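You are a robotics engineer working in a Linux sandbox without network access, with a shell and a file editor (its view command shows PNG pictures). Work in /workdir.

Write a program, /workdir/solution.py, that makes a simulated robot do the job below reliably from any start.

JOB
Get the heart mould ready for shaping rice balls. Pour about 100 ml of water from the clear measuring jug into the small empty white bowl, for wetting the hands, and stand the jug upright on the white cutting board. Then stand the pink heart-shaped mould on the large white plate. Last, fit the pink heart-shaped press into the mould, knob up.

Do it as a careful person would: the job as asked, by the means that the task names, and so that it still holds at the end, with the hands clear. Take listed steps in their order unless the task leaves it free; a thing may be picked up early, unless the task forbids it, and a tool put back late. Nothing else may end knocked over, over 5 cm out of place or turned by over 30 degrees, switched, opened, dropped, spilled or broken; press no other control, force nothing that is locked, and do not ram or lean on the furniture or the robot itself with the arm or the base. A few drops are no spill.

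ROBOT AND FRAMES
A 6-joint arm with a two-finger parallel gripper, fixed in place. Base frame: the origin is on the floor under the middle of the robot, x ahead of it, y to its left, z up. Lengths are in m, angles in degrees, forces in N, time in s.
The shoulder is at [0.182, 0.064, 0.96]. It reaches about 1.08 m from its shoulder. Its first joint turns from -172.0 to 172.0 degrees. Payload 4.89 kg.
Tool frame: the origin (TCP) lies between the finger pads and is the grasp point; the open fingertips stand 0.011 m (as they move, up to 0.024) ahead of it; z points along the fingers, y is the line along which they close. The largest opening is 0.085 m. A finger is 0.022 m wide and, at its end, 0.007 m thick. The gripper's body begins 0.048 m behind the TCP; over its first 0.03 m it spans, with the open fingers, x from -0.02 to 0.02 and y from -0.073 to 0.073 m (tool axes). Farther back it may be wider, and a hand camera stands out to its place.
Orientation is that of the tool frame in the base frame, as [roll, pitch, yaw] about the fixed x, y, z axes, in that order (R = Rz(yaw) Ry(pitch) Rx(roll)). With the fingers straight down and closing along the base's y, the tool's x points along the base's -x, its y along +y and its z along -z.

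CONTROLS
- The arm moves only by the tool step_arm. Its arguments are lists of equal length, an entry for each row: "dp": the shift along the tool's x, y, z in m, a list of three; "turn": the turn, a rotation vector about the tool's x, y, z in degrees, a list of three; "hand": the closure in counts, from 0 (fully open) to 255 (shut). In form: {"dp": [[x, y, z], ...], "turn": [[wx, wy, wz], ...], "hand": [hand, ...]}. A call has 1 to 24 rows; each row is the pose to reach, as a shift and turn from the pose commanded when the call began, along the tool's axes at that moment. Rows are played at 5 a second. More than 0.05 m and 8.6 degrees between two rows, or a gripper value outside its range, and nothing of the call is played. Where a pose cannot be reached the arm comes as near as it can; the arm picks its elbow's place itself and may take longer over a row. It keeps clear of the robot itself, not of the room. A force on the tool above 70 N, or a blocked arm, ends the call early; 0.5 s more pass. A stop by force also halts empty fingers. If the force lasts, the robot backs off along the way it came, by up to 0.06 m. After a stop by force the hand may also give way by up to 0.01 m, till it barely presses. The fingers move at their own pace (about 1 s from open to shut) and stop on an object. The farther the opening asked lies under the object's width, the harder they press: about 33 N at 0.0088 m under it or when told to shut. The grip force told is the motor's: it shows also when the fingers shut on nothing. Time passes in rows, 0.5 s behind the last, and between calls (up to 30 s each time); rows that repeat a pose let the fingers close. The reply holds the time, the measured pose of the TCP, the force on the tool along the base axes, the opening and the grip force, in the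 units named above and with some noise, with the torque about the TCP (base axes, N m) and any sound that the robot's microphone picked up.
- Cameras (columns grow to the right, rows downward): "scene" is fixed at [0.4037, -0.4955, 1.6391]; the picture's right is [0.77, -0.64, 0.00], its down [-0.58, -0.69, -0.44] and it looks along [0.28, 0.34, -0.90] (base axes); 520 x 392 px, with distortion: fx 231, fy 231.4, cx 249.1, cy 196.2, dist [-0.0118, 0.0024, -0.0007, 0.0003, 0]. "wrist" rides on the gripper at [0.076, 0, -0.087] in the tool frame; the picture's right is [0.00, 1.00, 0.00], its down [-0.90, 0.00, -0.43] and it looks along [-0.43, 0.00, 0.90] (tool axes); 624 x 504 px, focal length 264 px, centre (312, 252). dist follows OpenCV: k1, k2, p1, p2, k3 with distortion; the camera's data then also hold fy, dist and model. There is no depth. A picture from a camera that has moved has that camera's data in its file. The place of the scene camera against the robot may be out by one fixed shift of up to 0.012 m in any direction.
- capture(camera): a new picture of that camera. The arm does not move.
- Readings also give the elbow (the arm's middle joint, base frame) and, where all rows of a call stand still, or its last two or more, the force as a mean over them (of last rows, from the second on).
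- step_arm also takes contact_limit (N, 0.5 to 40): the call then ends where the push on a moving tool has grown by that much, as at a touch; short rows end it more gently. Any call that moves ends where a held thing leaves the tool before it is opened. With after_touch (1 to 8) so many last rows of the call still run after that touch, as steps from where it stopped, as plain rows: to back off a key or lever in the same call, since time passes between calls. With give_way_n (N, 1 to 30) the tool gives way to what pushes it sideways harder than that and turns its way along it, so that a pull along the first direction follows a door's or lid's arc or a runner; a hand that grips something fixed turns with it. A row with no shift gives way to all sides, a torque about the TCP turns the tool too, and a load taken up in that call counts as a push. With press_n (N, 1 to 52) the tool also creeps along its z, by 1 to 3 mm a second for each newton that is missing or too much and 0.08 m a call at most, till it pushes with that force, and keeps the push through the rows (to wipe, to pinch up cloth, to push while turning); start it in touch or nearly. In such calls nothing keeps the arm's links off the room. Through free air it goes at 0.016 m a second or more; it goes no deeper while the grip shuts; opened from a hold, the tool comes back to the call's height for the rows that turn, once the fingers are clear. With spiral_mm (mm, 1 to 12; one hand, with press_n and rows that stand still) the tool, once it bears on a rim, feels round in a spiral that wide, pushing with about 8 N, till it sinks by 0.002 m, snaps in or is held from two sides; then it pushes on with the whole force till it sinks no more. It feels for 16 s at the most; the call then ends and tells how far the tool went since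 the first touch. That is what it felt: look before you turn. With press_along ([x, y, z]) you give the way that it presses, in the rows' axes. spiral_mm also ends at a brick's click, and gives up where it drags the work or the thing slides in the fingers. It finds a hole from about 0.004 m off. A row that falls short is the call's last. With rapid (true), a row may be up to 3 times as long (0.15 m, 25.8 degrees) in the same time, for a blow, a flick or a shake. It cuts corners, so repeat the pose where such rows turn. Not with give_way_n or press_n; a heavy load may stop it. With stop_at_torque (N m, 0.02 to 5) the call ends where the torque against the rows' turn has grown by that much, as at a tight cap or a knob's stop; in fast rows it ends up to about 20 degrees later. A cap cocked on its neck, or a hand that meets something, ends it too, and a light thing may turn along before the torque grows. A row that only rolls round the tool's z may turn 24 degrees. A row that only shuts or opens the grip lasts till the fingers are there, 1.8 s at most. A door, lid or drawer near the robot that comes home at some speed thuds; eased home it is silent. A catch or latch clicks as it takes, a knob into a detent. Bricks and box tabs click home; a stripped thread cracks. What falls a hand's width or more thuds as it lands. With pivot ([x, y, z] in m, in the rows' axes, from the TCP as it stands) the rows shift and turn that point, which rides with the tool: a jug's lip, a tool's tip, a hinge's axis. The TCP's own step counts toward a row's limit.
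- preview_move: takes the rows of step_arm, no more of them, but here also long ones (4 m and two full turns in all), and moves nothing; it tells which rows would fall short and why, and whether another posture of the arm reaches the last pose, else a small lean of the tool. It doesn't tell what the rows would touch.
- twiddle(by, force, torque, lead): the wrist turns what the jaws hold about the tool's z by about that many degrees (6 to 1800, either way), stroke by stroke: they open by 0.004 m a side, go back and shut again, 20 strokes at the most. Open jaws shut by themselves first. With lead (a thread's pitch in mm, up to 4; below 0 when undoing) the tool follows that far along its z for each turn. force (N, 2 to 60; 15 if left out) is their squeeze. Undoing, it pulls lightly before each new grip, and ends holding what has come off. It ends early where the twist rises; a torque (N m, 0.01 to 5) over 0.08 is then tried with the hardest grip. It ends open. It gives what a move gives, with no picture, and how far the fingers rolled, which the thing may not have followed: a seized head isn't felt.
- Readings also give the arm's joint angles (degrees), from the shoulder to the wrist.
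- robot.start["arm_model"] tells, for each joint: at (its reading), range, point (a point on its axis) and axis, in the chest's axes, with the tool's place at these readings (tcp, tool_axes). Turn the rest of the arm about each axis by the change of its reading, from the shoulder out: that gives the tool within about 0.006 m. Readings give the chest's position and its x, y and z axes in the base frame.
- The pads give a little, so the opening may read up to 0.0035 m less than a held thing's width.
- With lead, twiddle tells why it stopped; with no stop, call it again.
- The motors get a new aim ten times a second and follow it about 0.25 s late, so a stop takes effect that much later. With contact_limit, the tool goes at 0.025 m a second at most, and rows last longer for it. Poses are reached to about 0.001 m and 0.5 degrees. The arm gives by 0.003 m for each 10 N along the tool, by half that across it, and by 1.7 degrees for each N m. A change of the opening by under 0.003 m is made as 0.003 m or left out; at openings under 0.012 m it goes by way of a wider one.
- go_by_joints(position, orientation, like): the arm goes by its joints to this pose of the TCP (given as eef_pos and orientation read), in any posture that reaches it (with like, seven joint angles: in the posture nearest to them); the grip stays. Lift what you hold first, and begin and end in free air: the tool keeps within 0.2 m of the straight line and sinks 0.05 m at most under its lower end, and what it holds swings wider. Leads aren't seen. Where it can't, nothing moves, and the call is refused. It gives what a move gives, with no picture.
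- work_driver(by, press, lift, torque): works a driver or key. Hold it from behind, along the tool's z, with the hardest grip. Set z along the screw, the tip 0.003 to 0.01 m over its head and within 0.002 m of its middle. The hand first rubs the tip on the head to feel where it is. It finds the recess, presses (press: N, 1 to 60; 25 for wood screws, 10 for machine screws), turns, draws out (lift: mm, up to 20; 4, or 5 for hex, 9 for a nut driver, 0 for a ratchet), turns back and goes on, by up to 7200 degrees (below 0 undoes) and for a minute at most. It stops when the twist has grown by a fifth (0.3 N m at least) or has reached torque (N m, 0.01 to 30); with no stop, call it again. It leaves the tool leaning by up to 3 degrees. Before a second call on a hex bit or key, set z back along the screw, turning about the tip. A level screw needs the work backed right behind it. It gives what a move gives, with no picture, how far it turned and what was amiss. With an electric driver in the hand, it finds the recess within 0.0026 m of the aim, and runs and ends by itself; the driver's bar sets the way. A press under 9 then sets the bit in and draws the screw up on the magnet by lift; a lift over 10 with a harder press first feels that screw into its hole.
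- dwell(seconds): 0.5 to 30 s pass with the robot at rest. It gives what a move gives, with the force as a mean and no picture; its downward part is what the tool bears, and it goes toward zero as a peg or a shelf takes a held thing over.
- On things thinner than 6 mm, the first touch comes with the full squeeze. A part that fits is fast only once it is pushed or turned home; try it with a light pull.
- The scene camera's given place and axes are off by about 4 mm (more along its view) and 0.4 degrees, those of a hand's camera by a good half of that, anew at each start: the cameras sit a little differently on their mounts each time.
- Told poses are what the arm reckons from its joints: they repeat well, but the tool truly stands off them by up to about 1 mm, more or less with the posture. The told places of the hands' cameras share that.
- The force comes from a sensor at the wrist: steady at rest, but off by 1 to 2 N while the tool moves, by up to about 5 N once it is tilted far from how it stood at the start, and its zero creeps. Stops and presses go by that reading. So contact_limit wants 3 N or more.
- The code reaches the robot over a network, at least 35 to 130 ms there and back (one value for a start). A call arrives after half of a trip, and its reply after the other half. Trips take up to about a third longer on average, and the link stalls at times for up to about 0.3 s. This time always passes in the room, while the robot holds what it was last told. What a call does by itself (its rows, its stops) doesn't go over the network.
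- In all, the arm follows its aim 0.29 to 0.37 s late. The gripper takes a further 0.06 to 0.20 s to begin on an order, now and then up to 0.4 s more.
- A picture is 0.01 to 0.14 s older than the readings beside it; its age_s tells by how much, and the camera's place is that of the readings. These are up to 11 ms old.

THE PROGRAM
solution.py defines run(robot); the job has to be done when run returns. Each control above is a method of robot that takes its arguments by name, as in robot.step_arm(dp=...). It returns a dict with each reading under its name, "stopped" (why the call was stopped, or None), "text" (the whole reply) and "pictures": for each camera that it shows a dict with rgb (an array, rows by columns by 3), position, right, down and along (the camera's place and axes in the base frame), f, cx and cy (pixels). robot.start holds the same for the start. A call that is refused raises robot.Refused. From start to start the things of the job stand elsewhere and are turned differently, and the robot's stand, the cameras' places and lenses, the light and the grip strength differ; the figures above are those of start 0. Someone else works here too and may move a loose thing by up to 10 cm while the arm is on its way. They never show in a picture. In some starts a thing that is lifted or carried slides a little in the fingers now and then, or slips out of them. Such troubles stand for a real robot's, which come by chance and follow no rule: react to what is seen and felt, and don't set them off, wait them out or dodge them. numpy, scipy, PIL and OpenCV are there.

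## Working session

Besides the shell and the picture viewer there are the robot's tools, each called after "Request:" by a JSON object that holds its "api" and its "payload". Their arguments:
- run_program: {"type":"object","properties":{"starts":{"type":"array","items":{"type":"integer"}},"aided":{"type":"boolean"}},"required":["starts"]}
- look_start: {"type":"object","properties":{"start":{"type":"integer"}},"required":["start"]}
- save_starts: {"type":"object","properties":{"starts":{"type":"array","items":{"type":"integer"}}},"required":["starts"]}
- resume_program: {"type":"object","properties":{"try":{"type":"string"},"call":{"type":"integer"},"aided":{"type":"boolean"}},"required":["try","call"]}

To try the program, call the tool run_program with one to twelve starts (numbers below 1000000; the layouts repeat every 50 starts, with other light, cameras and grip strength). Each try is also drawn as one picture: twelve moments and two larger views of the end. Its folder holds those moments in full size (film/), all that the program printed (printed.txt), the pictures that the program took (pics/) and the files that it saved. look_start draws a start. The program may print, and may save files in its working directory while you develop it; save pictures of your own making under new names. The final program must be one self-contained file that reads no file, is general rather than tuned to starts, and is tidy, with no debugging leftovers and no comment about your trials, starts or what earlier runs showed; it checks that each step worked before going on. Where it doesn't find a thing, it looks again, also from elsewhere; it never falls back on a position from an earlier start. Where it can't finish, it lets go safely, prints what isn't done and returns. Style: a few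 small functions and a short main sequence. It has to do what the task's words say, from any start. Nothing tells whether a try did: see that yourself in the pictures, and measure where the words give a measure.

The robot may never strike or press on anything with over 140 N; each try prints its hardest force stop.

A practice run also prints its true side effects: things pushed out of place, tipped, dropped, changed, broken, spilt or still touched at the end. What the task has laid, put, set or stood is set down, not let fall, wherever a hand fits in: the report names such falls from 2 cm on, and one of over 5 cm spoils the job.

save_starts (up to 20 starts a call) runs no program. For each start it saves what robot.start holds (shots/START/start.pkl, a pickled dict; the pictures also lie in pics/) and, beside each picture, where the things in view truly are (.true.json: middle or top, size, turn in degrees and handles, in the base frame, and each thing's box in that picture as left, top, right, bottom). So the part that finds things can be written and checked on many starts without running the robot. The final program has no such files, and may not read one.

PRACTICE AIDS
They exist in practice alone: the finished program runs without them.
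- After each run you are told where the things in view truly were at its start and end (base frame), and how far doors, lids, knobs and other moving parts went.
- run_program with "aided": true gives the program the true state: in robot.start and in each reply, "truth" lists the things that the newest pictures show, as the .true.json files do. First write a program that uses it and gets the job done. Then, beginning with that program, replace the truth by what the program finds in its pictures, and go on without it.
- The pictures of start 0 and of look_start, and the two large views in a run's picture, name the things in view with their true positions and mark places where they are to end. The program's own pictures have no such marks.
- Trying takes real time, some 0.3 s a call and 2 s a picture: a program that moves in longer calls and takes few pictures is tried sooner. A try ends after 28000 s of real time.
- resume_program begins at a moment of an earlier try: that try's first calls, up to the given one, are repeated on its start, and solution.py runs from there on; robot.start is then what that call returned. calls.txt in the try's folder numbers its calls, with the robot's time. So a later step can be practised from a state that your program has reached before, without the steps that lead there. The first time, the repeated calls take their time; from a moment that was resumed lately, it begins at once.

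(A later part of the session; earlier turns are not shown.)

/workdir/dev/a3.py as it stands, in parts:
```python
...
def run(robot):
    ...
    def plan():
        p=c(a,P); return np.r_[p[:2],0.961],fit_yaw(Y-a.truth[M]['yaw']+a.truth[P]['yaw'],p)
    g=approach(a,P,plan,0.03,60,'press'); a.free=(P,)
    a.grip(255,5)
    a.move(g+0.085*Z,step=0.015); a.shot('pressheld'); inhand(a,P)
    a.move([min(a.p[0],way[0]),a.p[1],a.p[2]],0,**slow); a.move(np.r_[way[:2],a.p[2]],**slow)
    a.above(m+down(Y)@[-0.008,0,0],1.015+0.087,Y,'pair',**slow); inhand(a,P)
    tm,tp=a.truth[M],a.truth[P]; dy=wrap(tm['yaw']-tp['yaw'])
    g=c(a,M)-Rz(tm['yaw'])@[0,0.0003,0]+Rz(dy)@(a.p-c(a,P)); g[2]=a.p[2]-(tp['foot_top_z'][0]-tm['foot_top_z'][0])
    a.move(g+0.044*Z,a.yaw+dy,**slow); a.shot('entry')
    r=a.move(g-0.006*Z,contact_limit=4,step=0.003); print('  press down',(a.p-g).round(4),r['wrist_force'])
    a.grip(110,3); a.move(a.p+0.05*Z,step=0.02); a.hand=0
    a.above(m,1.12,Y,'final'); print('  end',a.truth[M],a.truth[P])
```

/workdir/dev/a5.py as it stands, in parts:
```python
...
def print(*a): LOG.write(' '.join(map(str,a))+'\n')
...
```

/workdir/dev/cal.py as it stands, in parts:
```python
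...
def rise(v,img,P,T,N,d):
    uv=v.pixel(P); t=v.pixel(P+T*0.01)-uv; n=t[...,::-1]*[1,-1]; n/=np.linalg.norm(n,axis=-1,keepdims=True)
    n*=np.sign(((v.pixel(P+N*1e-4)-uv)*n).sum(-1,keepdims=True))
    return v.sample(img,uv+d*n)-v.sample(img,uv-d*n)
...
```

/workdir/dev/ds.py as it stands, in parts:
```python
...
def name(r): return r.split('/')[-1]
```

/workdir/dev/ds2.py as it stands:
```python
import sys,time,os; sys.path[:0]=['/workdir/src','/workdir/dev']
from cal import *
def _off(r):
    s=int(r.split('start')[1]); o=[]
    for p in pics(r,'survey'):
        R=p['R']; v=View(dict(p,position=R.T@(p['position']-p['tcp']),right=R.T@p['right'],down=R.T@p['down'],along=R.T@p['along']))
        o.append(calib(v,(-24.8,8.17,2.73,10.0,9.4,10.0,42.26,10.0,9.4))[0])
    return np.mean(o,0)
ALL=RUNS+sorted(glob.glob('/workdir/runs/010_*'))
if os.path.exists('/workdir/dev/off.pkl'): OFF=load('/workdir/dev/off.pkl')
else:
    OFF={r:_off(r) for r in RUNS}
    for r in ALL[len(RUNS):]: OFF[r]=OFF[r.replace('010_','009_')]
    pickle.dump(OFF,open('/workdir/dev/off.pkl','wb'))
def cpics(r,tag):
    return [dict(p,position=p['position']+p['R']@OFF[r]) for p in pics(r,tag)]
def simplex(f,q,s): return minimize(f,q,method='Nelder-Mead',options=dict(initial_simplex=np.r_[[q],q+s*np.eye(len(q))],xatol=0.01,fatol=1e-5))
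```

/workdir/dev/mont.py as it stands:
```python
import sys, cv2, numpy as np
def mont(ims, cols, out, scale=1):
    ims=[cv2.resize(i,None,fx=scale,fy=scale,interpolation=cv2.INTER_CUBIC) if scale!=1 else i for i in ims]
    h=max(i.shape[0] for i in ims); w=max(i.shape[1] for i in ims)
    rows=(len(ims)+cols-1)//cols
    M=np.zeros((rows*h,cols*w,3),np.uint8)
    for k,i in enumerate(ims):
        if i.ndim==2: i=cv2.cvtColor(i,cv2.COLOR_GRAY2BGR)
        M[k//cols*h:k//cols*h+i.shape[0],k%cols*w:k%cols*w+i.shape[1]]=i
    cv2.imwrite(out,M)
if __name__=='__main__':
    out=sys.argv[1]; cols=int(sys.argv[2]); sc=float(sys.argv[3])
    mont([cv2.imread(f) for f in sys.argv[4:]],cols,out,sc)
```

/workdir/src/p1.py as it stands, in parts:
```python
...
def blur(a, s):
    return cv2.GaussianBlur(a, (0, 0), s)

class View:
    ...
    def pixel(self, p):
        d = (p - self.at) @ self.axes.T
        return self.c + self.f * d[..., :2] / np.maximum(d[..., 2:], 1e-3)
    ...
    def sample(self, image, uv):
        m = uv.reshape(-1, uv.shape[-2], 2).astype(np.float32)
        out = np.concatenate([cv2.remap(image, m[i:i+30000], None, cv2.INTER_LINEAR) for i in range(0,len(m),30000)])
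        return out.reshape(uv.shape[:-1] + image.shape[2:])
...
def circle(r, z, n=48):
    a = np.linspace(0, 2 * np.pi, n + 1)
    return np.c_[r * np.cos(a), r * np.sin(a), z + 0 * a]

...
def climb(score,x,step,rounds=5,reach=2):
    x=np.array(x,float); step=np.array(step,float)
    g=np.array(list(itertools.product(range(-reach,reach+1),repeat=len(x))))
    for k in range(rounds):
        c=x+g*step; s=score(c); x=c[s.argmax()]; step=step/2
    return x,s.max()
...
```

Request:
{"api": "run_program", "payload": {"starts": [4,8,6,9,10,11,14,18,55,57], "aided": true}}

```text
start 4: the program ran to its end; ended at 279 s after 146 calls; force stops 0; side effects: none; picture: runs/011_start4/film.png
truly, at the start (base frame, m): measuring jug middle [0.456, -0.266, 0.972], turned -138.0 degrees; small rice bowl middle [0.483, -0.054, 0.93], turned 125.0 degrees; board top [0.765, 0.08, 0.911], turned -88.0 degrees; heart rice mould middle [0.396, 0.262, 0.918], turned -120.0 degrees; serving plate top [0.725, -0.359, 0.906], turned 80.0 degrees; heart rice press middle [0.575, 0.202, 0.928], turned -11.0 degrees; heart mould top [0.397, 0.262, 0.9], turned -120.0 degrees; white board middle [0.765, 0.08, 0.905], turned -88.0 degrees
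truly, at the end (base frame, m): measuring jug middle [0.763, 0.064, 0.983], turned -89.0 degrees; small rice bowl middle [0.483, -0.054, 0.93], turned 125.0 degrees; board top [0.765, 0.08, 0.911], turned -88.0 degrees; heart rice mould middle [0.396, 0.262, 0.918], turned -120.0 degrees; serving plate top [0.725, -0.359, 0.906], turned 80.0 degrees; heart rice press middle [0.575, 0.202, 0.928], turned -11.0 degrees; heart mould top [0.397, 0.262, 0.9], turned -120.0 degrees; white board middle [0.765, 0.08, 0.905], turned -88.0 degrees; dip dish middle [0.88, -0.195, 0.913], turned -90.0 degrees; nori strip middle [1.002, -0.035, 0.905], its own corners [[0.955, -0.018, 0.904], [0.954, -0.051, 0.904], [1.049, -0.052, 0.904], [1.05, -0.019, 0.904]], 100% lying open; nori strip middle [1.0, -0.085, 0.905], its own corners [[0.954, -0.064, 0.904], [0.951, -0.097, 0.904], [1.046, -0.106, 0.904], [1.049, -0.073, 0.904]], 100% lying open; nori tray middle [1.0, -0.085, 0.906], turned -93.0 degrees; salt dish middle [0.965, 0.125, 0.915], turned -90.0 degrees; nori strip middle [0.998, -0.135, 0.905], its own corners [[0.95, -0.119, 0.904], [0.95, -0.151, 0.904], [1.045, -0.151, 0.904], [1.045, -0.119, 0.904]], 100% lying open; teaspoon middle [0.995, 0.065, 0.907], turned -8.0 degrees; lunch box catch middle [0.923, -0.32, 0.944], turned to 0.0 degrees (shut 0.0, open 100.0)
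truly, parts that move: right unit drawer slides from 0 (shut) to 475 (open) mm: 0 at the start, 0 to 0 on the way, 0 at the end; lunch box catch turns from 0 (shut) to 100 (open) degrees: 0 at the start, 0 to 0 on the way, 0 at the end

start 8: the program ran to its end; ended at 262 s after 146 calls; force stops 0; side effects: none; picture: runs/011_start8/film.png
truly, at the start (base frame, m): measuring jug middle [0.496, -0.322, 0.972], turned -137.0 degrees; small rice bowl middle [0.563, -0.052, 0.93], turned -28.0 degrees; board top [0.815, 0.08, 0.911], turned -89.0 degrees; heart rice mould middle [0.45, 0.314, 0.918], turned 113.0 degrees; serving plate top [0.755, -0.361, 0.906], turned 179.0 degrees; heart rice press middle [0.593, 0.312, 0.928], turned -43.0 degrees; heart mould top [0.449, 0.314, 0.9], turned 113.0 degrees
truly, at the end (base frame, m): measuring jug middle [0.813, 0.063, 0.983], turned -87.0 degrees; small rice bowl middle [0.563, -0.052, 0.93], turned -28.0 degrees; board top [0.815, 0.08, 0.911], turned -89.0 degrees; serving plate top [0.755, -0.361, 0.906], turned 179.0 degrees; white board middle [0.815, 0.08, 0.905], turned -89.0 degrees; salt dish middle [1.015, 0.125, 0.915], turned -90.0 degrees; teaspoon middle [1.045, 0.065, 0.907], turned -8.0 degrees; nori strip middle [1.052, -0.035, 0.905], its own corners [[1.005, -0.018, 0.904], [1.004, -0.051, 0.904], [1.099, -0.053, 0.904], [1.1, -0.02, 0.904]], 100% lying open; glass water dish middle [1.025, 0.235, 0.924], turned -84.0 degrees; nori strip middle [1.05, -0.085, 0.905], its own corners [[1.004, -0.065, 0.904], [1.001, -0.097, 0.904], [1.096, -0.106, 0.904], [1.099, -0.073, 0.904]], 100% lying open; nori tray middle [1.05, -0.085, 0.906], turned -93.0 degrees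; dip dish middle [0.93, -0.195, 0.913], turned -90.0 degrees; nori strip middle [1.048, -0.135, 0.905], its own corners [[1.0, -0.119, 0.904], [1.0, -0.152, 0.904], [1.095, -0.152, 0.904], [1.095, -0.119, 0.904]], 100% lying open; triangle rice mould middle [0.897, 0.36, 0.918], turned -90.0 degrees; pickled plum middle [1.146, 0.181, 0.911], turned 62.0 degrees; chopstick middle [1.162, -0.05, 0.904], turned -88.0 degrees
truly, parts that move: right unit drawer slides from 0 (shut) to 475 (open) mm: 0 at the start, 0 to 0 on the way, 0 at the end; lunch box catch turns from 0 (shut) to 100 (open) degrees: 0 at the start, 0 to 0 on the way, 0 at the end

start 6: the program ran to its end; ended at 106 s after 68 calls; force stops 0; side effects: none; picture: runs/011_start6/film.png
truly, at the start (base frame, m): measuring jug middle [0.435, -0.243, 0.972], turned 95.0 degrees; small rice bowl middle [0.399, -0.051, 0.93], turned -159.0 degrees; board top [0.765, 0.08, 0.911], turned -89.0 degrees; heart rice mould middle [0.394, 0.338, 0.918], turned 144.0 degrees; serving plate top [0.688, -0.276, 0.906], turned -128.0 degrees; heart rice press middle [0.565, 0.414, 0.928], turned 53.0 degrees; heart mould top [0.393, 0.337, 0.9], turned 144.0 degrees
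truly, at the end (base frame, m): measuring jug middle [0.435, -0.243, 0.972], turned 95.0 degrees; small rice bowl middle [0.399, -0.051, 0.93], turned -159.0 degrees; heart rice mould middle [0.394, 0.338, 0.918], turned 144.0 degrees; serving plate top [0.688, -0.276, 0.906], turned -128.0 degrees; heart rice press middle [0.566, 0.411, 0.928], turned 51.0 degrees; heart mould top [0.393, 0.337, 0.9], turned 144.0 degrees; triangle rice press middle [0.687, 0.36, 0.928], turned -90.0 degrees; rice spoon middle [0.752, 0.496, 0.996], turned 38.0 degrees; mixing bowl middle [0.765, 0.55, 0.958], turned -90.0 degrees; triangle rice mould middle [0.847, 0.36, 0.918], turned -90.0 degrees

start 9: the program ran to its end; ended at 103 s after 68 calls; force stops 0; side effects: none; picture: runs/011_start9/film.png
truly, at the start (base frame, m): measuring jug middle [0.495, -0.341, 0.972], turned -179.0 degrees; small rice bowl middle [0.481, -0.059, 0.93], turned -108.0 degrees; board top [0.815, 0.08, 0.911], turned -88.0 degrees; heart rice mould middle [0.519, 0.099, 0.918], turned -21.0 degrees; serving plate top [0.795, -0.285, 0.906], turned -90.0 degrees; heart rice press middle [0.556, 0.5, 0.928], turned -26.0 degrees; heart mould top [0.519, 0.1, 0.9], turned -21.0 degrees
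truly, at the end (base frame, m): measuring jug middle [0.495, -0.341, 0.972], turned -179.0 degrees; small rice bowl middle [0.481, -0.059, 0.93], turned -108.0 degrees; board top [0.815, 0.08, 0.911], turned -88.0 degrees; heart rice mould middle [0.519, 0.099, 0.918], turned -21.0 degrees; serving plate top [0.795, -0.285, 0.906], turned -90.0 degrees; heart rice press middle [0.557, 0.5, 0.928], turned -25.0 degrees; heart mould top [0.519, 0.1, 0.9], turned -21.0 degrees; mixing bowl middle [0.815, 0.55, 0.958], turned -90.0 degrees; triangle rice press middle [0.737, 0.36, 0.928], turned -90.0 degrees

start 10: the program ran to its end; ended at 108 s after 70 calls; force stops 0; side effects: none; picture: runs/011_start10/film.png
truly, at the start (base frame, m): measuring jug middle [0.472, -0.324, 0.972], turned 45.0 degrees; small rice bowl middle [0.478, 0.065, 0.93], turned -174.0 degrees; board top [0.765, 0.13, 0.911], turned -89.0 degrees; heart rice mould middle [0.406, 0.415, 0.918], turned 53.0 degrees; serving plate top [0.719, -0.326, 0.907], turned -91.0 degrees; heart rice press middle [0.53, 0.336, 0.928], turned -69.0 degrees; heart mould top [0.405, 0.416, 0.9], turned 53.0 degrees; triangle rice press middle [0.687, 0.41, 0.928], turned -90.0 degrees
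truly, at the end (base frame, m): measuring jug middle [0.472, -0.324, 0.972], turned 45.0 degrees; small rice bowl middle [0.478, 0.065, 0.93], turned -174.0 degrees; board top [0.765, 0.13, 0.911], turned -89.0 degrees; heart rice mould middle [0.406, 0.415, 0.918], turned 53.0 degrees; serving plate top [0.719, -0.326, 0.907], turned -91.0 degrees; heart rice press middle [0.532, 0.272, 0.928], turned -58.0 degrees; heart mould top [0.405, 0.416, 0.9], turned 53.0 degrees; triangle rice press middle [0.687, 0.41, 0.928], turned -90.0 degrees; triangle rice mould middle [0.847, 0.41, 0.918], turned -90.0 degrees; white board middle [0.765, 0.13, 0.905], turned -89.0 degrees; mixing bowl middle [0.765, 0.6, 0.958], turned -90.0 degrees
truly, parts that move: right unit drawer slides from 0 (shut) to 475 (open) mm: 0 at the start, 0 to 0 on the way, 0 at the end

start 11: the program ran to its end; ended at 108 s after 68 calls; force stops 0; side effects: none; picture: runs/011_start11/film.png
truly, at the start (base frame, m): measuring jug middle [0.446, -0.312, 0.972], turned -105.0 degrees; small rice bowl middle [0.5, 0.058, 0.93], turned -125.0 degrees; board top [0.815, 0.13, 0.911], turned -88.0 degrees; heart rice mould middle [0.436, 0.32, 0.918], turned 75.0 degrees; serving plate top [0.777, -0.198, 0.906], turned 2.0 degrees; heart rice press middle [0.564, 0.409, 0.928], turned -136.0 degrees; heart mould top [0.435, 0.32, 0.9], turned 75.0 degrees
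truly, at the end (base frame, m): measuring jug middle [0.446, -0.312, 0.972], turned -105.0 degrees; small rice bowl middle [0.5, 0.058, 0.93], turned -125.0 degrees; board top [0.815, 0.13, 0.911], turned -88.0 degrees; heart rice mould middle [0.436, 0.32, 0.918], turned 75.0 degrees; heart rice press middle [0.563, 0.411, 0.928], turned -134.0 degrees; heart mould top [0.435, 0.32, 0.9], turned 75.0 degrees; triangle rice press middle [0.737, 0.41, 0.928], turned -90.0 degrees; mixing bowl middle [0.815, 0.6, 0.958], turned -90.0 degrees; triangle rice mould middle [0.897, 0.41, 0.918], turned -90.0 degrees; white board middle [0.815, 0.13, 0.905], turned -88.0 degrees; glass water dish middle [1.025, 0.285, 0.924], turned -84.0 degrees
truly, parts that move: right unit drawer slides from 0 (shut) to 475 (open) mm: 0 at the start, 0 to 0 on the way, 0 at the end

start 14: the program ran to its end; ended at 40 s after 30 calls; force stops 0; side effects: none; picture: runs/011_start14/film.png
truly, at the start (base frame, m): measuring jug middle [0.504, -0.2, 0.972], turned 67.0 degrees; small rice bowl middle [0.434, 0.154, 0.93], turned 90.0 degrees; board top [0.815, 0.13, 0.911], turned -89.0 degrees; heart rice mould middle [0.429, 0.03, 0.918], turned -169.0 degrees; serving plate top [0.755, -0.261, 0.906], turned 2.0 degrees; heart rice press middle [0.535, 0.43, 0.928], turned -83.0 degrees; heart mould top [0.429, 0.029, 0.9], turned -169.0 degrees
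truly, at the end (base frame, m): measuring jug middle [0.504, -0.2, 0.972], turned 67.0 degrees; small rice bowl middle [0.434, 0.154, 0.93], turned 90.0 degrees; board top [0.815, 0.13, 0.911], turned -89.0 degrees; heart rice mould middle [0.429, 0.03, 0.918], turned -169.0 degrees; serving plate top [0.755, -0.261, 0.906], turned 2.0 degrees; heart rice press middle [0.559, 0.324, 0.917], turned 9.0 degrees; heart mould top [0.429, 0.029, 0.9], turned -169.0 degrees; triangle rice press middle [0.737, 0.41, 0.928], turned -90.0 degrees; white board middle [0.815, 0.13, 0.905], turned -89.0 degrees; triangle rice mould middle [0.897, 0.41, 0.918], turned -90.0 degrees; mixing bowl middle [0.815, 0.6, 0.958], turned -90.0 degrees

start 18: the program ran to its end; ended at 107 s after 68 calls; force stops 0; side effects: none; picture: runs/011_start18/film.png
truly, at the start (base frame, m): measuring jug middle [0.506, -0.269, 0.972], turned 138.0 degrees; small rice bowl middle [0.508, -0.04, 0.93], turned -170.0 degrees; board top [0.815, 0.08, 0.911], turned -89.0 degrees; heart rice mould middle [0.509, 0.111, 0.918], turned 81.0 degrees; serving plate top [0.823, -0.355, 0.906], turned 91.0 degrees; heart rice press middle [0.594, 0.474, 0.928], turned -151.0 degrees; heart mould top [0.508, 0.111, 0.9], turned 81.0 degrees; white board middle [0.815, 0.08, 0.905], turned -89.0 degrees
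truly, at the end (base frame, m): measuring jug middle [0.506, -0.269, 0.972], turned 138.0 degrees; small rice bowl middle [0.508, -0.04, 0.93], turned -170.0 degrees; board top [0.815, 0.08, 0.911], turned -89.0 degrees; heart rice mould middle [0.509, 0.111, 0.918], turned 81.0 degrees; serving plate top [0.823, -0.355, 0.906], turned 91.0 degrees; heart rice press middle [0.595, 0.475, 0.928], turned -150.0 degrees; heart mould top [0.508, 0.111, 0.9], turned 81.0 degrees; rice spoon middle [0.802, 0.496, 0.996], turned 38.0 degrees; triangle rice press middle [0.737, 0.36, 0.928], turned -90.0 degrees; mixing bowl middle [0.815, 0.55, 0.958], turned -90.0 degrees; triangle rice mould middle [0.897, 0.36, 0.918], turned -90.0 degrees

start 55: the program ran to its end; ended at 95 s after 66 calls; force stops 0; side effects: none; picture: runs/011_start55/film.png
truly, at the start (base frame, m): measuring jug middle [0.408, -0.252, 0.972], turned -104.0 degrees; small rice bowl middle [0.394, -0.025, 0.93], turned 20.0 degrees; board top [0.765, 0.08, 0.911], turned -88.0 degrees; heart rice mould middle [0.488, 0.208, 0.918], turned -25.0 degrees; serving plate top [0.654, -0.341, 0.906], turned 54.0 degrees; heart rice press middle [0.526, 0.376, 0.928], turned -81.0 degrees; heart mould top [0.488, 0.209, 0.9], turned -25.0 degrees; triangle rice press middle [0.687, 0.36, 0.928], turned -90.0 degrees
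truly, at the end (base frame, m): measuring jug middle [0.408, -0.252, 0.972], turned -104.0 degrees; small rice bowl middle [0.394, -0.025, 0.93], turned 20.0 degrees; board top [0.765, 0.08, 0.911], turned -88.0 degrees; heart rice mould middle [0.488, 0.208, 0.918], turned -25.0 degrees; serving plate top [0.654, -0.341, 0.906], turned 54.0 degrees; heart rice press middle [0.529, 0.334, 0.928], turned -90.0 degrees; heart mould top [0.488, 0.209, 0.9], turned -25.0 degrees; triangle rice press middle [0.687, 0.36, 0.928], turned -90.0 degrees; rice spoon middle [0.752, 0.496, 0.996], turned 38.0 degrees; mixing bowl middle [0.765, 0.55, 0.958], turned -90.0 degrees; triangle rice mould middle [0.847, 0.36, 0.918], turned -90.0 degrees; white board middle [0.765, 0.08, 0.905], turned -88.0 degrees

start 57: the program ran to its end; ended at 41 s after 30 calls; force stops 0; side effects: none; picture: runs/011_start57/film.png
truly, at the start (base frame, m): measuring jug middle [0.457, -0.427, 0.972], turned 1.0 degrees; small rice bowl middle [0.486, -0.164, 0.93], turned 103.0 degrees; board top [0.815, 0.03, 0.911], turned -89.0 degrees; heart rice mould middle [0.6, -0.017, 0.918], turned -99.0 degrees; serving plate top [0.705, -0.312, 0.906], turned -97.0 degrees; heart rice press middle [0.577, 0.279, 0.928], turned -28.0 degrees; heart mould top [0.601, -0.017, 0.9], turned -99.0 degrees; serving plate middle [0.705, -0.312, 0.91], turned -97.0 degrees
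truly, at the end (base frame, m): measuring jug middle [0.457, -0.427, 0.972], turned 1.0 degrees; small rice bowl middle [0.486, -0.164, 0.93], turned 103.0 degrees; board top [0.815, 0.03, 0.911], turned -89.0 degrees; heart rice mould middle [0.601, -0.019, 0.918], turned -101.0 degrees; serving plate top [0.705, -0.312, 0.906], turned -97.0 degrees; heart rice press middle [0.595, 0.041, 0.917], turned -1.0 degrees; heart mould top [0.602, -0.019, 0.9], turned -101.0 degrees; white board middle [0.815, 0.03, 0.905], turned -89.0 degrees; triangle rice press middle [0.737, 0.31, 0.928], turned -90.0 degrees; triangle rice mould middle [0.897, 0.31, 0.918], turned -90.0 degrees; salt dish middle [1.015, 0.075, 0.915], turned -90.0 degrees; glass water dish middle [1.025, 0.185, 0.924], turned -84.0 degrees; rice spoon middle [0.802, 0.446, 0.996], turned 38.0 degrees; serving plate middle [0.705, -0.312, 0.91], turned -97.0 degrees
truly, parts that move: right unit drawer slides from 0 (shut) to 475 (open) mm: 0 at the start, 0 to 0 on the way, 0 at the end
```

```bash
cd /workdir; for s in 6 9 10 11 14 18 55 57; do echo == $s; grep -v "^  stopped" runs/011_start$s/log.txt | sed 's/heart rice press//; s/  inhand//' | awk '{k=$0; sub(/^ *[0-9.]+/,"",k); print}' | cut -c1-100 | awk 'NR<=3||/MOVED|down|!/||NR%2==0'; done; grep dwell runs/011_start4/log.txt
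```

```text
== 6
 18.6  [ 0.0006 -0.      0.0227] yaw -47.0 tilt 0 gap 0.0263 32.0
 21.0  [ 0.0011 -0.0009  0.0227] yaw -47.0 tilt 0 gap 0.0263 31.9
 24.5  [ 0.0011 -0.0006  0.0231] yaw -47.0 tilt 1 gap 0.0263 32.3
 28.0  [ 0.0015 -0.0009  0.0224] yaw -47.0 tilt 0 gap 0.0263 31.9
 34.9  [ 0.0013 -0.0007  0.0224] yaw -47.0 tilt 0 gap 0.0263 31.9
 41.8  [ 0.0015 -0.0027  0.0212] yaw -47.0 tilt 5 gap 0.026 31.5
 48.7  [ 0.0009 -0.0024  0.0211] yaw -47.0 tilt 5 gap 0.026 31.7
down [ 0.0001 -0.0003  0.0013]
 66.9  [-0.0002 -0.0003  0.0231] yaw -133.0 tilt 0 gap 0.0263 31.7
  ! 72.5 out of reach, approached as far as the arm can: row 12 (row 12: joint 6 at its end (1 is at
 75.7  [-0.0003  0.0016  0.0221] yaw -133.0 tilt 2 gap 0.0263 31.8
  ! 79.2 out of reach, approached as far as the arm can: row 13 (row 13: joint 6 at its end (1 is at
 79.2  [-0.0003  0.0013  0.0217] yaw -134.0 tilt 3 gap 0.0263 31.4
  ! 86.1 out of reach, approached as far as the arm can: row 13 (row 13: joint 6 at its end (1 is at
 89.6  [0.0003 0.0027 0.0213] yaw -134.0 tilt 7 gap 0.026 32.3
  ! 92.8 out of reach, approached as far as the arm can: row 12 (row 12: joint 6 at its end (1 is at
 92.8  [0.0001 0.0031 0.0206] yaw -134.0 tilt 8 gap 0.026 32.1
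down [0.0001 0.0001 0.0024]
== 9
 16.5  [ 0.0003 -0.0007  0.0239] yaw -47.0 tilt 0 gap 0.0262 23.3
 18.7  [0.0002 0.0001 0.0235] yaw -46.0 tilt 1 gap 0.0262 22.7
 22.1  [ 0.0005 -0.0005  0.0236] yaw -47.0 tilt 0 gap 0.0262 22.8
 25.4  [-0.     -0.0007  0.0235] yaw -46.0 tilt 1 gap 0.0262 23.0
 32.1  [ 0.0004 -0.0007  0.0235] yaw -47.0 tilt 0 gap 0.0262 22.9
 39.0  [-0.      0.0002  0.0237] yaw -46.0 tilt 0 gap 0.0262 22.6
 45.7  [-0.0001  0.0001  0.0235] yaw -46.0 tilt 0 gap 0.0262 22.9
down [-0.0002  0.0002  0.0007]
 63.6  [0.0003 0.0008 0.0235] yaw -134.0 tilt 0 gap 0.0262 22.8
 69.1  [ 0.0007 -0.0001  0.0229] yaw -133.0 tilt 0 gap 0.0262 22.8
 75.8  [0.0007 0.002  0.0216] yaw -134.0 tilt 5 gap 0.0259 22.9
 83.1  [0.0008 0.0022 0.0212] yaw -134.0 tilt 5 gap 0.0259 22.6
 89.8  [0.0012 0.0025 0.0218] yaw -134.0 tilt 5 gap 0.0259 22.7
down [0.0005 0.0004 0.0017]
== 10
  MOVED 12.9  [0.53, 0.336, 0.928] [0.533, 0.273, 0.928] -69.0 -58.0 tcp [0.5303 0.3362 0.992 ]
 19.6  [-0.0014 -0.      0.0227] yaw -47.0 tilt 0 gap 0.0265 20.4
 22.0  [-0.001  -0.0002  0.023 ] yaw -47.0 tilt 0 gap 0.0265 21.0
 25.5  [-0.0012 -0.0005  0.0214] yaw -46.0 tilt 2 gap 0.0265 20.9
 32.4  [-0.0005 -0.0025  0.021 ] yaw -46.0 tilt 6 gap 0.026 21.0
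 39.3  [-0.0019 -0.0028  0.0208] yaw -46.0 tilt 6 gap 0.026 21.1
 46.2  [-0.0015 -0.0026  0.0213] yaw -46.0 tilt 6 gap 0.026 21.1
down [0.0005 0.0002 0.0019]
 70.2  [-0.0001  0.0003  0.0228] yaw -133.0 tilt 1 gap 0.0265 20.9
 77.2  [-0.0004  0.0028  0.0222] yaw -134.0 tilt 7 gap 0.026 21.0
 84.1  [-0.0002  0.0039  0.0203] yaw -135.0 tilt 10 gap 0.0255 21.0
 91.0  [0.0002 0.0042 0.0202] yaw -135.0 tilt 10 gap 0.0255 21.0
 97.9  [-0.0001  0.0046  0.0207] yaw -135.0 tilt 12 gap 0.0255 21.0
down [-1.0e-04  4.0e-04  5.3e-03]
== 11
 18.2  [ 0.0009 -0.0001  0.0231] yaw -47.0 tilt 0 gap 0.0264 29.9
 20.6  [ 0.001  -0.      0.0234] yaw -46.0 tilt 0 gap 0.0264 30.2
 24.0  [ 0.0004 -0.0001  0.0226] yaw -46.0 tilt 0 gap 0.0264 29.8
 27.5  [ 0.0006 -0.0006  0.0229] yaw -47.0 tilt 0 gap 0.0264 30.5
 34.5  [0.0013 0.0001 0.023 ] yaw -46.0 tilt 0 gap 0.0264 29.7
 41.4  [0.0012 0.0011 0.0208] yaw -46.0 tilt 3 gap 0.026 29.6
 48.4  [0.0013 0.0004 0.0211] yaw -46.0 tilt 3 gap 0.026 29.3
down [-0.0002  0.0001 -0.0004]
 67.2  [0.0003 0.001  0.0238] yaw -134.0 tilt 0 gap 0.0264 29.6
 72.9  [-0.0004  0.0009  0.0234] yaw -134.0 tilt 0 gap 0.0264 29.6
 79.9  [0.0006 0.0007 0.0242] yaw -134.0 tilt 0 gap 0.0264 30.1
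 86.8  [0.0003 0.0009 0.0238] yaw -134.0 tilt 0 gap 0.0264 30.1
 93.8  [0.0004 0.0002 0.0237] yaw -134.0 tilt 0 gap 0.0264 29.8
down [0.     0.0001 0.001 ]
== 14
  MOVED 13.7  [0.535, 0.43, 0.928] [0.609, 0.446, 0.928] -83.0 -88.0 tcp [0.535  0.4302 0.9914]
 20.1  [-0.0008 -0.0008  0.0241] yaw -47.0 tilt 0 gap 0.0264 24.0
 22.3  [-0.0002 -0.0004  0.0238] yaw -47.0 tilt 0 gap 0.0264 24.6
 25.7  [-0.0006 -0.0002  0.0235] yaw -46.0 tilt 0 gap 0.0264 24.9
 32.5  [-0.0006 -0.0005  0.0242] yaw -46.0 tilt 0 gap 0.0264 24.3
== 18
 19.2  [-0.0009 -0.0001  0.0235] yaw -47.0 tilt 0 gap 0.0264 29.2
 21.5  [-0.0008 -0.0004  0.0234] yaw -47.0 tilt 0 gap 0.0264 28.7
 24.9  [-0.0011 -0.0004  0.0229] yaw -47.0 tilt 0 gap 0.0264 28.8
 28.4  [-0.0008 -0.0014  0.0223] yaw -47.0 tilt 3 gap 0.0264 29.0
 35.2  [-0.0004 -0.0011  0.0221] yaw -47.0 tilt 3 gap 0.0264 28.6
 42.1  [ 0.0001 -0.0027  0.0216] yaw -47.0 tilt 6 gap 0.026 28.6
 49.0  [ 0.0001 -0.003   0.021 ] yaw -47.0 tilt 6 gap 0.026 29.1
down [ 2.0e-04 -1.0e-04  2.2e-03]
 67.2  [0.0001 0.0002 0.0234] yaw -133.0 tilt 0 gap 0.0264 28.7
 72.9  [-0.      0.0021  0.0223] yaw -133.0 tilt 5 gap 0.026 28.9
 80.0  [0.     0.0034 0.0212] yaw -134.0 tilt 6 gap 0.026 28.6
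 86.9  [0.0002 0.0037 0.0213] yaw -134.0 tilt 10 gap 0.026 28.9
 93.8  [0.0002 0.0044 0.0208] yaw -135.0 tilt 11 gap 0.0256 29.1
down [ 0.0002 -0.0002  0.0049]
== 55
  MOVED 13.2  [0.526, 0.376, 0.928] [0.524, 0.439, 0.928] -81.0 -92.0 tcp [0.5249 0.3755 0.9907]
  MOVED 13.2  [0.524, 0.439, 0.928] [0.524, 0.448, 0.928] -92.0 -92.0 tcp [0.5249 0.3755 0.9907]
  MOVED 14.8  [0.524, 0.448, 0.928] [0.523, 0.474, 0.928] -92.0 -92.0 tcp [0.5243 0.4488 0.9911]
 21.1  [-0.0002 -0.0004  0.0231] yaw -46.0 tilt 0 gap 0.0264 24.8
 26.7  [0.0004 0.     0.0232] yaw -46.0 tilt 1 gap 0.0264 25.0
 33.6  [ 0.0005 -0.0001  0.0236] yaw -47.0 tilt 2 gap 0.0264 25.0
 40.4  [ 0.0003 -0.0006  0.0238] yaw -46.0 tilt 2 gap 0.0264 25.1
 47.3  [ 0.0007 -0.0004  0.0237] yaw -46.0 tilt 2 gap 0.0264 24.0
down [ 0.0006 -0.0004  0.0011]
 71.1  [0.0004 0.0005 0.0233] yaw -133.0 tilt 0 gap 0.0264 24.5
 78.0  [ 0.0006 -0.      0.0229] yaw -133.0 tilt 0 gap 0.0264 24.5
 84.8  [ 0.0004 -0.0001  0.0232] yaw -133.0 tilt 0 gap 0.0264 25.1
 90.2  [ 0.0503 -0.0001  0.0987] yaw -132.0 tilt 0 gap 0.0 19.8
== 57
 16.8  [ 0.     -0.0003  0.0238] yaw -46.0 tilt 0 gap 0.0264 28.9
 19.0  [ 0.0001 -0.0007  0.0231] yaw -46.0 tilt 0 gap 0.0264 28.9
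 22.4  [ 0.0008 -0.0007  0.0238] yaw -46.0 tilt 0 gap 0.0264 29.1
 25.9  [ 0.0006 -0.0008  0.0235] yaw -46.0 tilt 0 gap 0.0264 28.2
 32.7  [-0.0001 -0.0003  0.0232] yaw -46.0 tilt 0 gap 0.0264 28.8
   dwell 61 [-0.28, 0.26, -0.93] [0.18, -0.29, 0.03]
   dwell 61 [-0.3, 0.21, -0.91] [0.2, -0.3, 0.02]
   dwell 61 [-0.31, 0.22, -0.89] [0.18, -0.32, 0.04]
   dwell 61 [-0.35, 0.21, -0.89] [0.21, -0.31, 0.02]
   dwell 63 [-0.01, 0.31, -1.18] [0.17, -0.29, 0.04]
   dwell 63 [0.02, 0.3, -1.16] [0.17, -0.26, 0.0]
   dwell 63 [0.03, 0.32, -1.14] [0.19, -0.27, 0.01]
   dwell 63 [0.04, 0.34, -1.19] [0.18, -0.28, 0.03]
   dwell 65 [0.05, -0.08, -0.98] [0.22, -0.27, -0.01]
   dwell 65 [0.06, -0.04, -0.91] [0.2, -0.3, 0.04]
   dwell 65 [0.07, -0.05, -0.82] [0.22, -0.29, 0.0]
   dwell 65 [0.06, 0.01, -0.78] [0.23, -0.31, 0.0]
   dwell 67 [-0.13, 0.31, -0.88] [0.17, -0.29, 0.06]
   dwell 67 [-0.12, 0.33, -0.84] [0.18, -0.27, 0.06]
   dwell 67 [-0.1, 0.35, -0.78] [0.17, -0.28, 0.04]
   dwell 67 [-0.07, 0.35, -0.78] [0.18, -0.27, 0.03]
   dwell 69 [0.28, -0.17, -0.01] [0.26, -0.33, -0.04]
   dwell 69 [0.27, -0.16, 0.05] [0.24, -0.31, -0.04]
   dwell 69 [0.24, -0.19, 0.13] [0.26, -0.36, -0.02]
   dwell 69 [0.24, -0.19, 0.18] [0.24, -0.31, -0.05]
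   dwell 71 [0.74, 0.14, 0.26] [0.26, -0.37, -0.01]
   dwell 71 [0.74, 0.15, 0.35] [0.24, -0.32, 0.01]
   dwell 71 [0.73, 0.13, 0.34] [0.24, -0.32, -0.05]
   dwell 71 [0.71, 0.15, 0.37] [0.22, -0.31, -0.01]
   dwell 73 [0.22, -0.2, 0.76] [0.27, -0.38, -0.04]
   dwell 73 [0.24, -0.21, 0.85] [0.29, -0.39, -0.05]
   dwell 73 [0.24, -0.21, 0.88] [0.27, -0.38, -0.02]
   dwell 73 [0.26, -0.23, 0.87] [0.28, -0.38, -0.06]
```

```bash
cd /workdir; python3 - <<'E'
import re
s=open('dev/ds2.py').read()
s=s.replace("ALL=RUNS+sorted(glob.glob('/workdir/runs/010_*'))","ALL=RUNS+sorted(glob.glob('/workdir/runs/01[01]_*'))").replace("r.replace('010_','009_')","r.replace('010_','009_').replace('011_','009_')")
open('dev/ds2.py','w').write(s)
E
rm dev/off.pkl; cat > dev/hs.py <<'E'
import sys; sys.path[:0]=['src','dev']
from ds2 import *
def heart(a,b,r,c,rho):
    phi=np.arccos((rho-r)/np.hypot(a,b+c))-np.arctan2(b+c,a)
    ang=np.r_[np.linspace(-np.pi/2,-phi,4)[1:-1],np.full(14,-phi),np.linspace(-phi,np.pi-np.arccos(a/r),27)[1:-1]]
    s=np.r_[0,0,np.linspace(0,1,14),np.ones(25)][:,None]
    N=np.c_[np.cos(ang),np.sin(ang),0*ang]; P=(1-s)*([0,-c,0]+rho*N)+s*([a,b,0]+r*N)
    return np.r_[P,P*[-1,1,1]],np.r_[N,N*[-1,1,1]]
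def pinkness(v):
    f=v.rgb/np.median(v.rgb[:250].reshape(-1,3),0); return ((f[...,0]+f[...,2])/2-f[...,1]).astype(np.float32)
def sil(v,img,shape,z0,z1,R,t,d=0.8):
    P,N=shape; P=P@R.swapaxes(-1,-2)+t[...,None,:]; N=N@R.swapaxes(-1,-2); up=R[...,None,:,2]
    P=P+up*np.where(((v.at-P)*N).sum(-1,keepdims=True)>0,z0,z1)
    return rise(v,img,P,np.cross(up,N)*0.01,-N,d),v.pixel(P)
def pose(c):
    return Rotation.from_euler('z',c[:,2],degrees=True).as_matrix(),np.c_[c[:,:2],0*c[:,0]]
if __name__=='__main__':
 for n,tags,q in(('heart rice mould',('pair','final'),[17.8,14.5,23,33.5,4,36,36]),('heart rice press',('press1','press2','press3'),[17.5,14.5,19,31,1,0,4])):
  D=[]
  for r in RUNS:
    for t in tags:
      for p in cpics(r,t)[-1:]:
        c,y,T=tr(p,n)
        if T['tilt']>0 or (t=='final' and np.abs(tr(p,'heart rice press')[0][2]-0.934)>0.002) or r.endswith('55'): continue
        v=View(p); D.append([v,blur(pinkness(v),0.7),np.r_[c[:2],y],np.r_[c[:2],y],T['foot_top_z'][0],p])
  q=np.array(q,float)
  def sc(d,q,c):
    R,t=pose(c); e,uv=sil(d[0],d[1],heart(*q[:5]*1e-3),q[5]*1e-3,q[6]*1e-3,R,t+d[4]*Z); return (np.tanh(e*8)*d[0].sample(d[0].free,uv)).mean(-1)
  for it in range(5):
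    for d in D: d[2]=climb(lambda c:sc(d,q,c),d[2],[0.0006,0.0006,0.8],4)[0]
    k=[0,1,2,3,4] if 'mould' in n else [0,1,2,3,4,5,6]
    def f(x):
        w=q.copy(); w[k]=x; return -np.mean([sc(d,w,d[2][None])[0] for d in D])
    o=simplex(f,q[k],0.4); q[k]=o.x
    E=np.array([np.r_[(rz(-d[3][2])@np.r_[d[2][:2]-d[3][:2],0])[:2]*1e3,d[2][2]-d[3][2]] for d in D]); print(n,len(D),q.round(2),round(o.fun,4),E.mean(0),E.std(0))
  ims=[]
  for d in D[:9]:
    R,t=pose(d[2][None]); e,uv=sil(d[0],d[1],heart(*q[:5]*1e-3),q[5]*1e-3,q[6]*1e-3,R,t+d[4]*Z); o=(uv[0].mean(0)-90).astype(int).clip(0)
    im=cv2.resize(d[5]['rgb'][o[1]:o[1]+180,o[0]:o[0]+180,::-1],None,fx=3.3,fy=3.3,interpolation=cv2.INTER_CUBIC)
    for w in (uv[0]+0.5-o)*3.3: cv2.circle(im,tuple(w.astype(int)),1,(255,0,0),-1)
    ims.append(im)
  mont(ims[:3],3,'view/%s.png'%n[-5:])
E
python3 dev/hs.py; python3 dev/mont.py view/a.png 1 1 view/mould.png view/press.png
```

```text
heart rice mould 24 [17.26 14.04 23.35 29.59  6.43 36.   36.  ] -0.5145 [ 0.3069 -0.7723 -0.0875] [0.9648 1.0205 0.2759]
heart rice mould 24 [17.26 14.04 23.35 29.59  6.43 36.   36.  ] -0.5169 [ 0.3116 -0.7782 -0.0417] [0.9819 1.0593 0.2798]
heart rice mould 24 [17.26 14.04 23.35 29.59  6.43 36.   36.  ] -0.5169 [ 0.3192 -0.7736 -0.0375] [0.9848 1.0615 0.2826]
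heart rice mould 24 [17.26 14.04 23.35 29.59  6.43 36.   36.  ] -0.5169 [ 0.3192 -0.7736 -0.0375] [0.9848 1.0615 0.2826]
heart rice mould 24 [17.26 14.04 23.35 29.59  6.43 36.   36.  ] -0.5169 [ 0.3192 -0.7736 -0.0375] [0.9848 1.0615 0.2826]
heart rice press 45 [17.32 14.19 19.54 29.46  2.5   1.75  3.74] -0.3732 [-0.1625 -0.4382 -0.1622] [0.9653 1.0216 0.3647]
heart rice press 45 [17.31 14.19 19.54 29.46  2.51  1.75  3.74] -0.3751 [-0.1259 -0.4021 -0.0244] [0.9819 1.0059 0.3535]
heart rice press 45 [17.31 14.19 19.54 29.46  2.51  1.75  3.74] -0.3751 [-0.1276 -0.4035 -0.0244] [0.9822 1.0079 0.3566]
heart rice press 45 [17.31 14.19 19.54 29.46  2.51  1.75  3.74] -0.3751 [-0.1276 -0.4035 -0.0244] [0.9822 1.0079 0.3566]
heart rice press 45 [17.31 14.19 19.54 29.46  2.51  1.75  3.74] -0.3751 [-0.1276 -0.4035 -0.0244] [0.9822 1.0079 0.3566]
```

View /workdir/view/a.png

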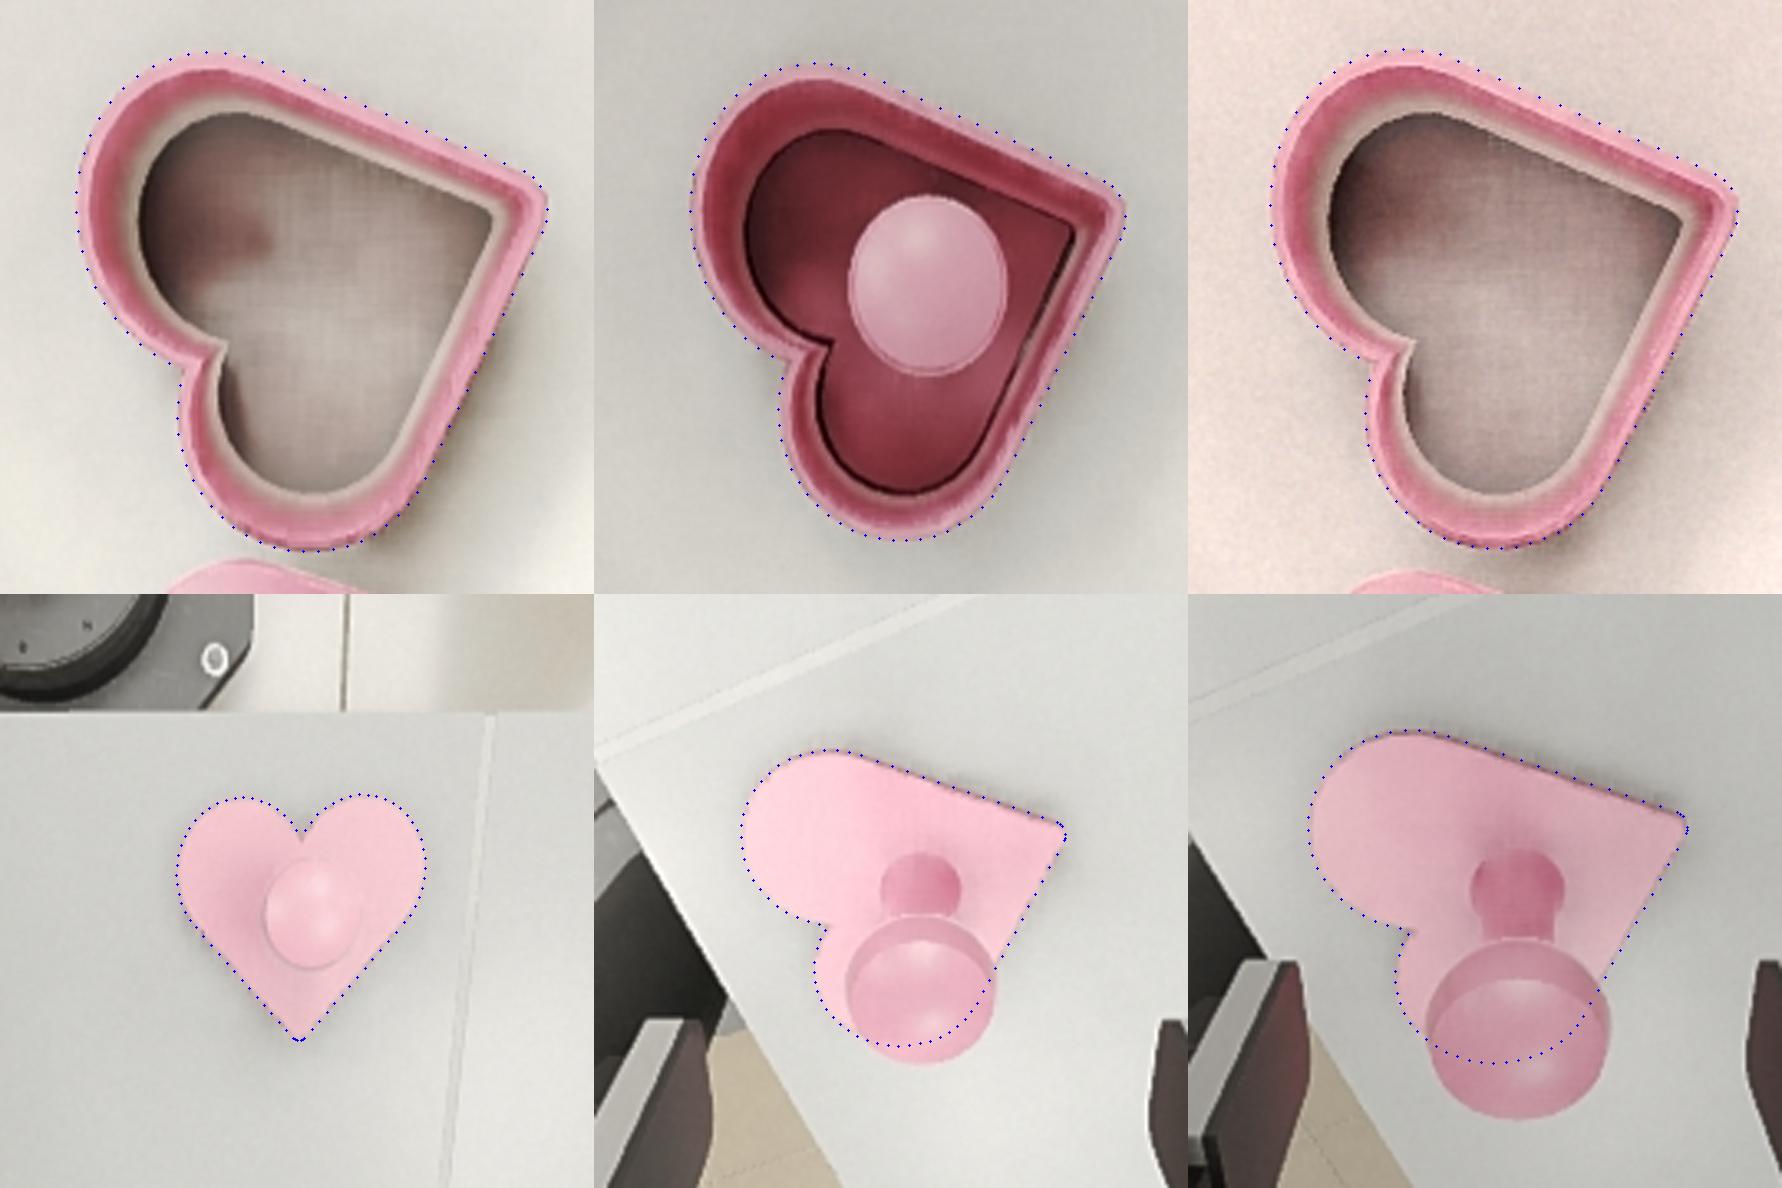

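```bash
cd /workdir; cat > dev/ring.py <<'E'
import sys; sys.path[:0]=['src','dev']
from ds2 import *
A=np.linspace(0,2*np.pi,73)[:-1]; U=np.c_[np.cos(A),np.sin(A),0*A]; TT=np.cross(Z,U)*0.01
def teal(v):
    L=np.log(v.rgb+10); return (L[...,1]+L[...,2])/2-L[...,0]
def line(v):
    r=np.log(v.rgb[...,0]+10); return blur(r,2.5)-blur(r,0.7)
def rim(v,c):
    im=blur(np.log(v.grey+10),1)
    return climb(lambda c:np.tanh(8*rise(v,im,np.c_[c,0.9595+0*c[:,0]][:,None]+0.0592*U,TT,-U,1)).mean(-1),c[:2],[0.002]*2,6)[0]
if __name__=='__main__':
  ims=[]
  for r in('runs/011_start4','runs/011_start8'):
    r='/workdir/'+r
    for t in(0,61,63,65,67,69,71,73):
        P=cpics(r,'bowl%d'%t); V=[View(p) for p in P]; c=tr(P[0],'small rice bowl')[0]; C=[rim(v,c) for v in V]; I=[line(v) for v in V]
        def sc(q,k=range(3)): return np.mean([np.tanh(V[i].sample(I[i],V[i].pixel(np.r_[C[i],0]+q[:,1,None,None]*Z+q[:,0,None,None]*U))*15).mean(-1) for i in k],0)
        x,s=climb(sc,[0.035,0.925],[0.0005,0.001],4,34)
        print(name(r),t,(x-[0,0.9])*1e3,round(s,2),[round(sc(x[None],[i])[0],2) for i in range(3)])
        if t in(0,63,65,69,73) and r.endswith('4'):
          for v,c,im in zip(V,C,I):
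            uv=v.pixel(np.r_[c,x[1]]+x[0]*U); o=(v.pixel(np.r_[c,0.95])-100).astype(int).clip(0)
            im=cv2.resize(v.rgb[o[1]:o[1]+200,o[0]:o[0]+200,::-1].astype(np.uint8),None,fx=1.8,fy=1.8)
            for w in (uv[::3]+0.5-o)*1.8: cv2.circle(im,tuple(w.astype(int)),1,(0,0,255),-1)
            ims.append(im)
  mont([ims[j*3+i] for i in range(3) for j in range(5)],5,'view/a.png')
E
python3 dev/ring.py
```

```text
011_start4 0 [22.1875 14.75  ] 0.09 [np.float32(0.14), np.float32(0.08), np.float32(0.06)]
011_start4 61 [22.125 17.875] 0.09 [np.float32(0.14), np.float32(0.07), np.float32(0.06)]
011_start4 63 [22.125 17.25 ] 0.09 [np.float32(0.14), np.float32(0.08), np.float32(0.05)]
011_start4 65 [36.0625 17.375 ] 0.58 [np.float32(0.59), np.float32(0.58), np.float32(0.58)]
011_start4 67 [41.625 23.   ] 0.6 [np.float32(0.63), np.float32(0.6), np.float32(0.57)]
011_start4 69 [44.0625 28.125 ] 0.55 [np.float32(0.54), np.float32(0.58), np.float32(0.52)]
011_start4 71 [46.1875 32.375 ] 0.55 [np.float32(0.55), np.float32(0.59), np.float32(0.5)]
011_start4 73 [47.6875 35.    ] 0.55 [np.float32(0.57), np.float32(0.6), np.float32(0.49)]
011_start8 0 [22.4375 11.25  ] 0.06 [np.float32(0.14), np.float32(-0.0), np.float32(0.06)]
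011_start8 61 [22.0625  8.625 ] 0.08 [np.float32(0.13), np.float32(0.06), np.float32(0.06)]
011_start8 63 [21.875  8.5  ] 0.06 [np.float32(0.01), np.float32(0.1), np.float32(0.07)]
011_start8 65 [22.375 11.   ] 0.1 [np.float32(0.15), np.float32(0.09), np.float32(0.06)]
011_start8 67 [21.8125  9.25  ] 0.09 [np.float32(0.1), np.float32(0.1), np.float32(0.07)]
011_start8 69 [33.875 15.5  ] 0.68 [np.float32(0.67), np.float32(0.66), np.float32(0.7)]
011_start8 71 [40.9375 21.375 ] 0.68 [np.float32(0.72), np.float32(0.68), np.float32(0.65)]
011_start8 73 [43.0625 25.625 ] 0.66 [np.float32(0.67), np.float32(0.66), np.float32(0.64)]
```

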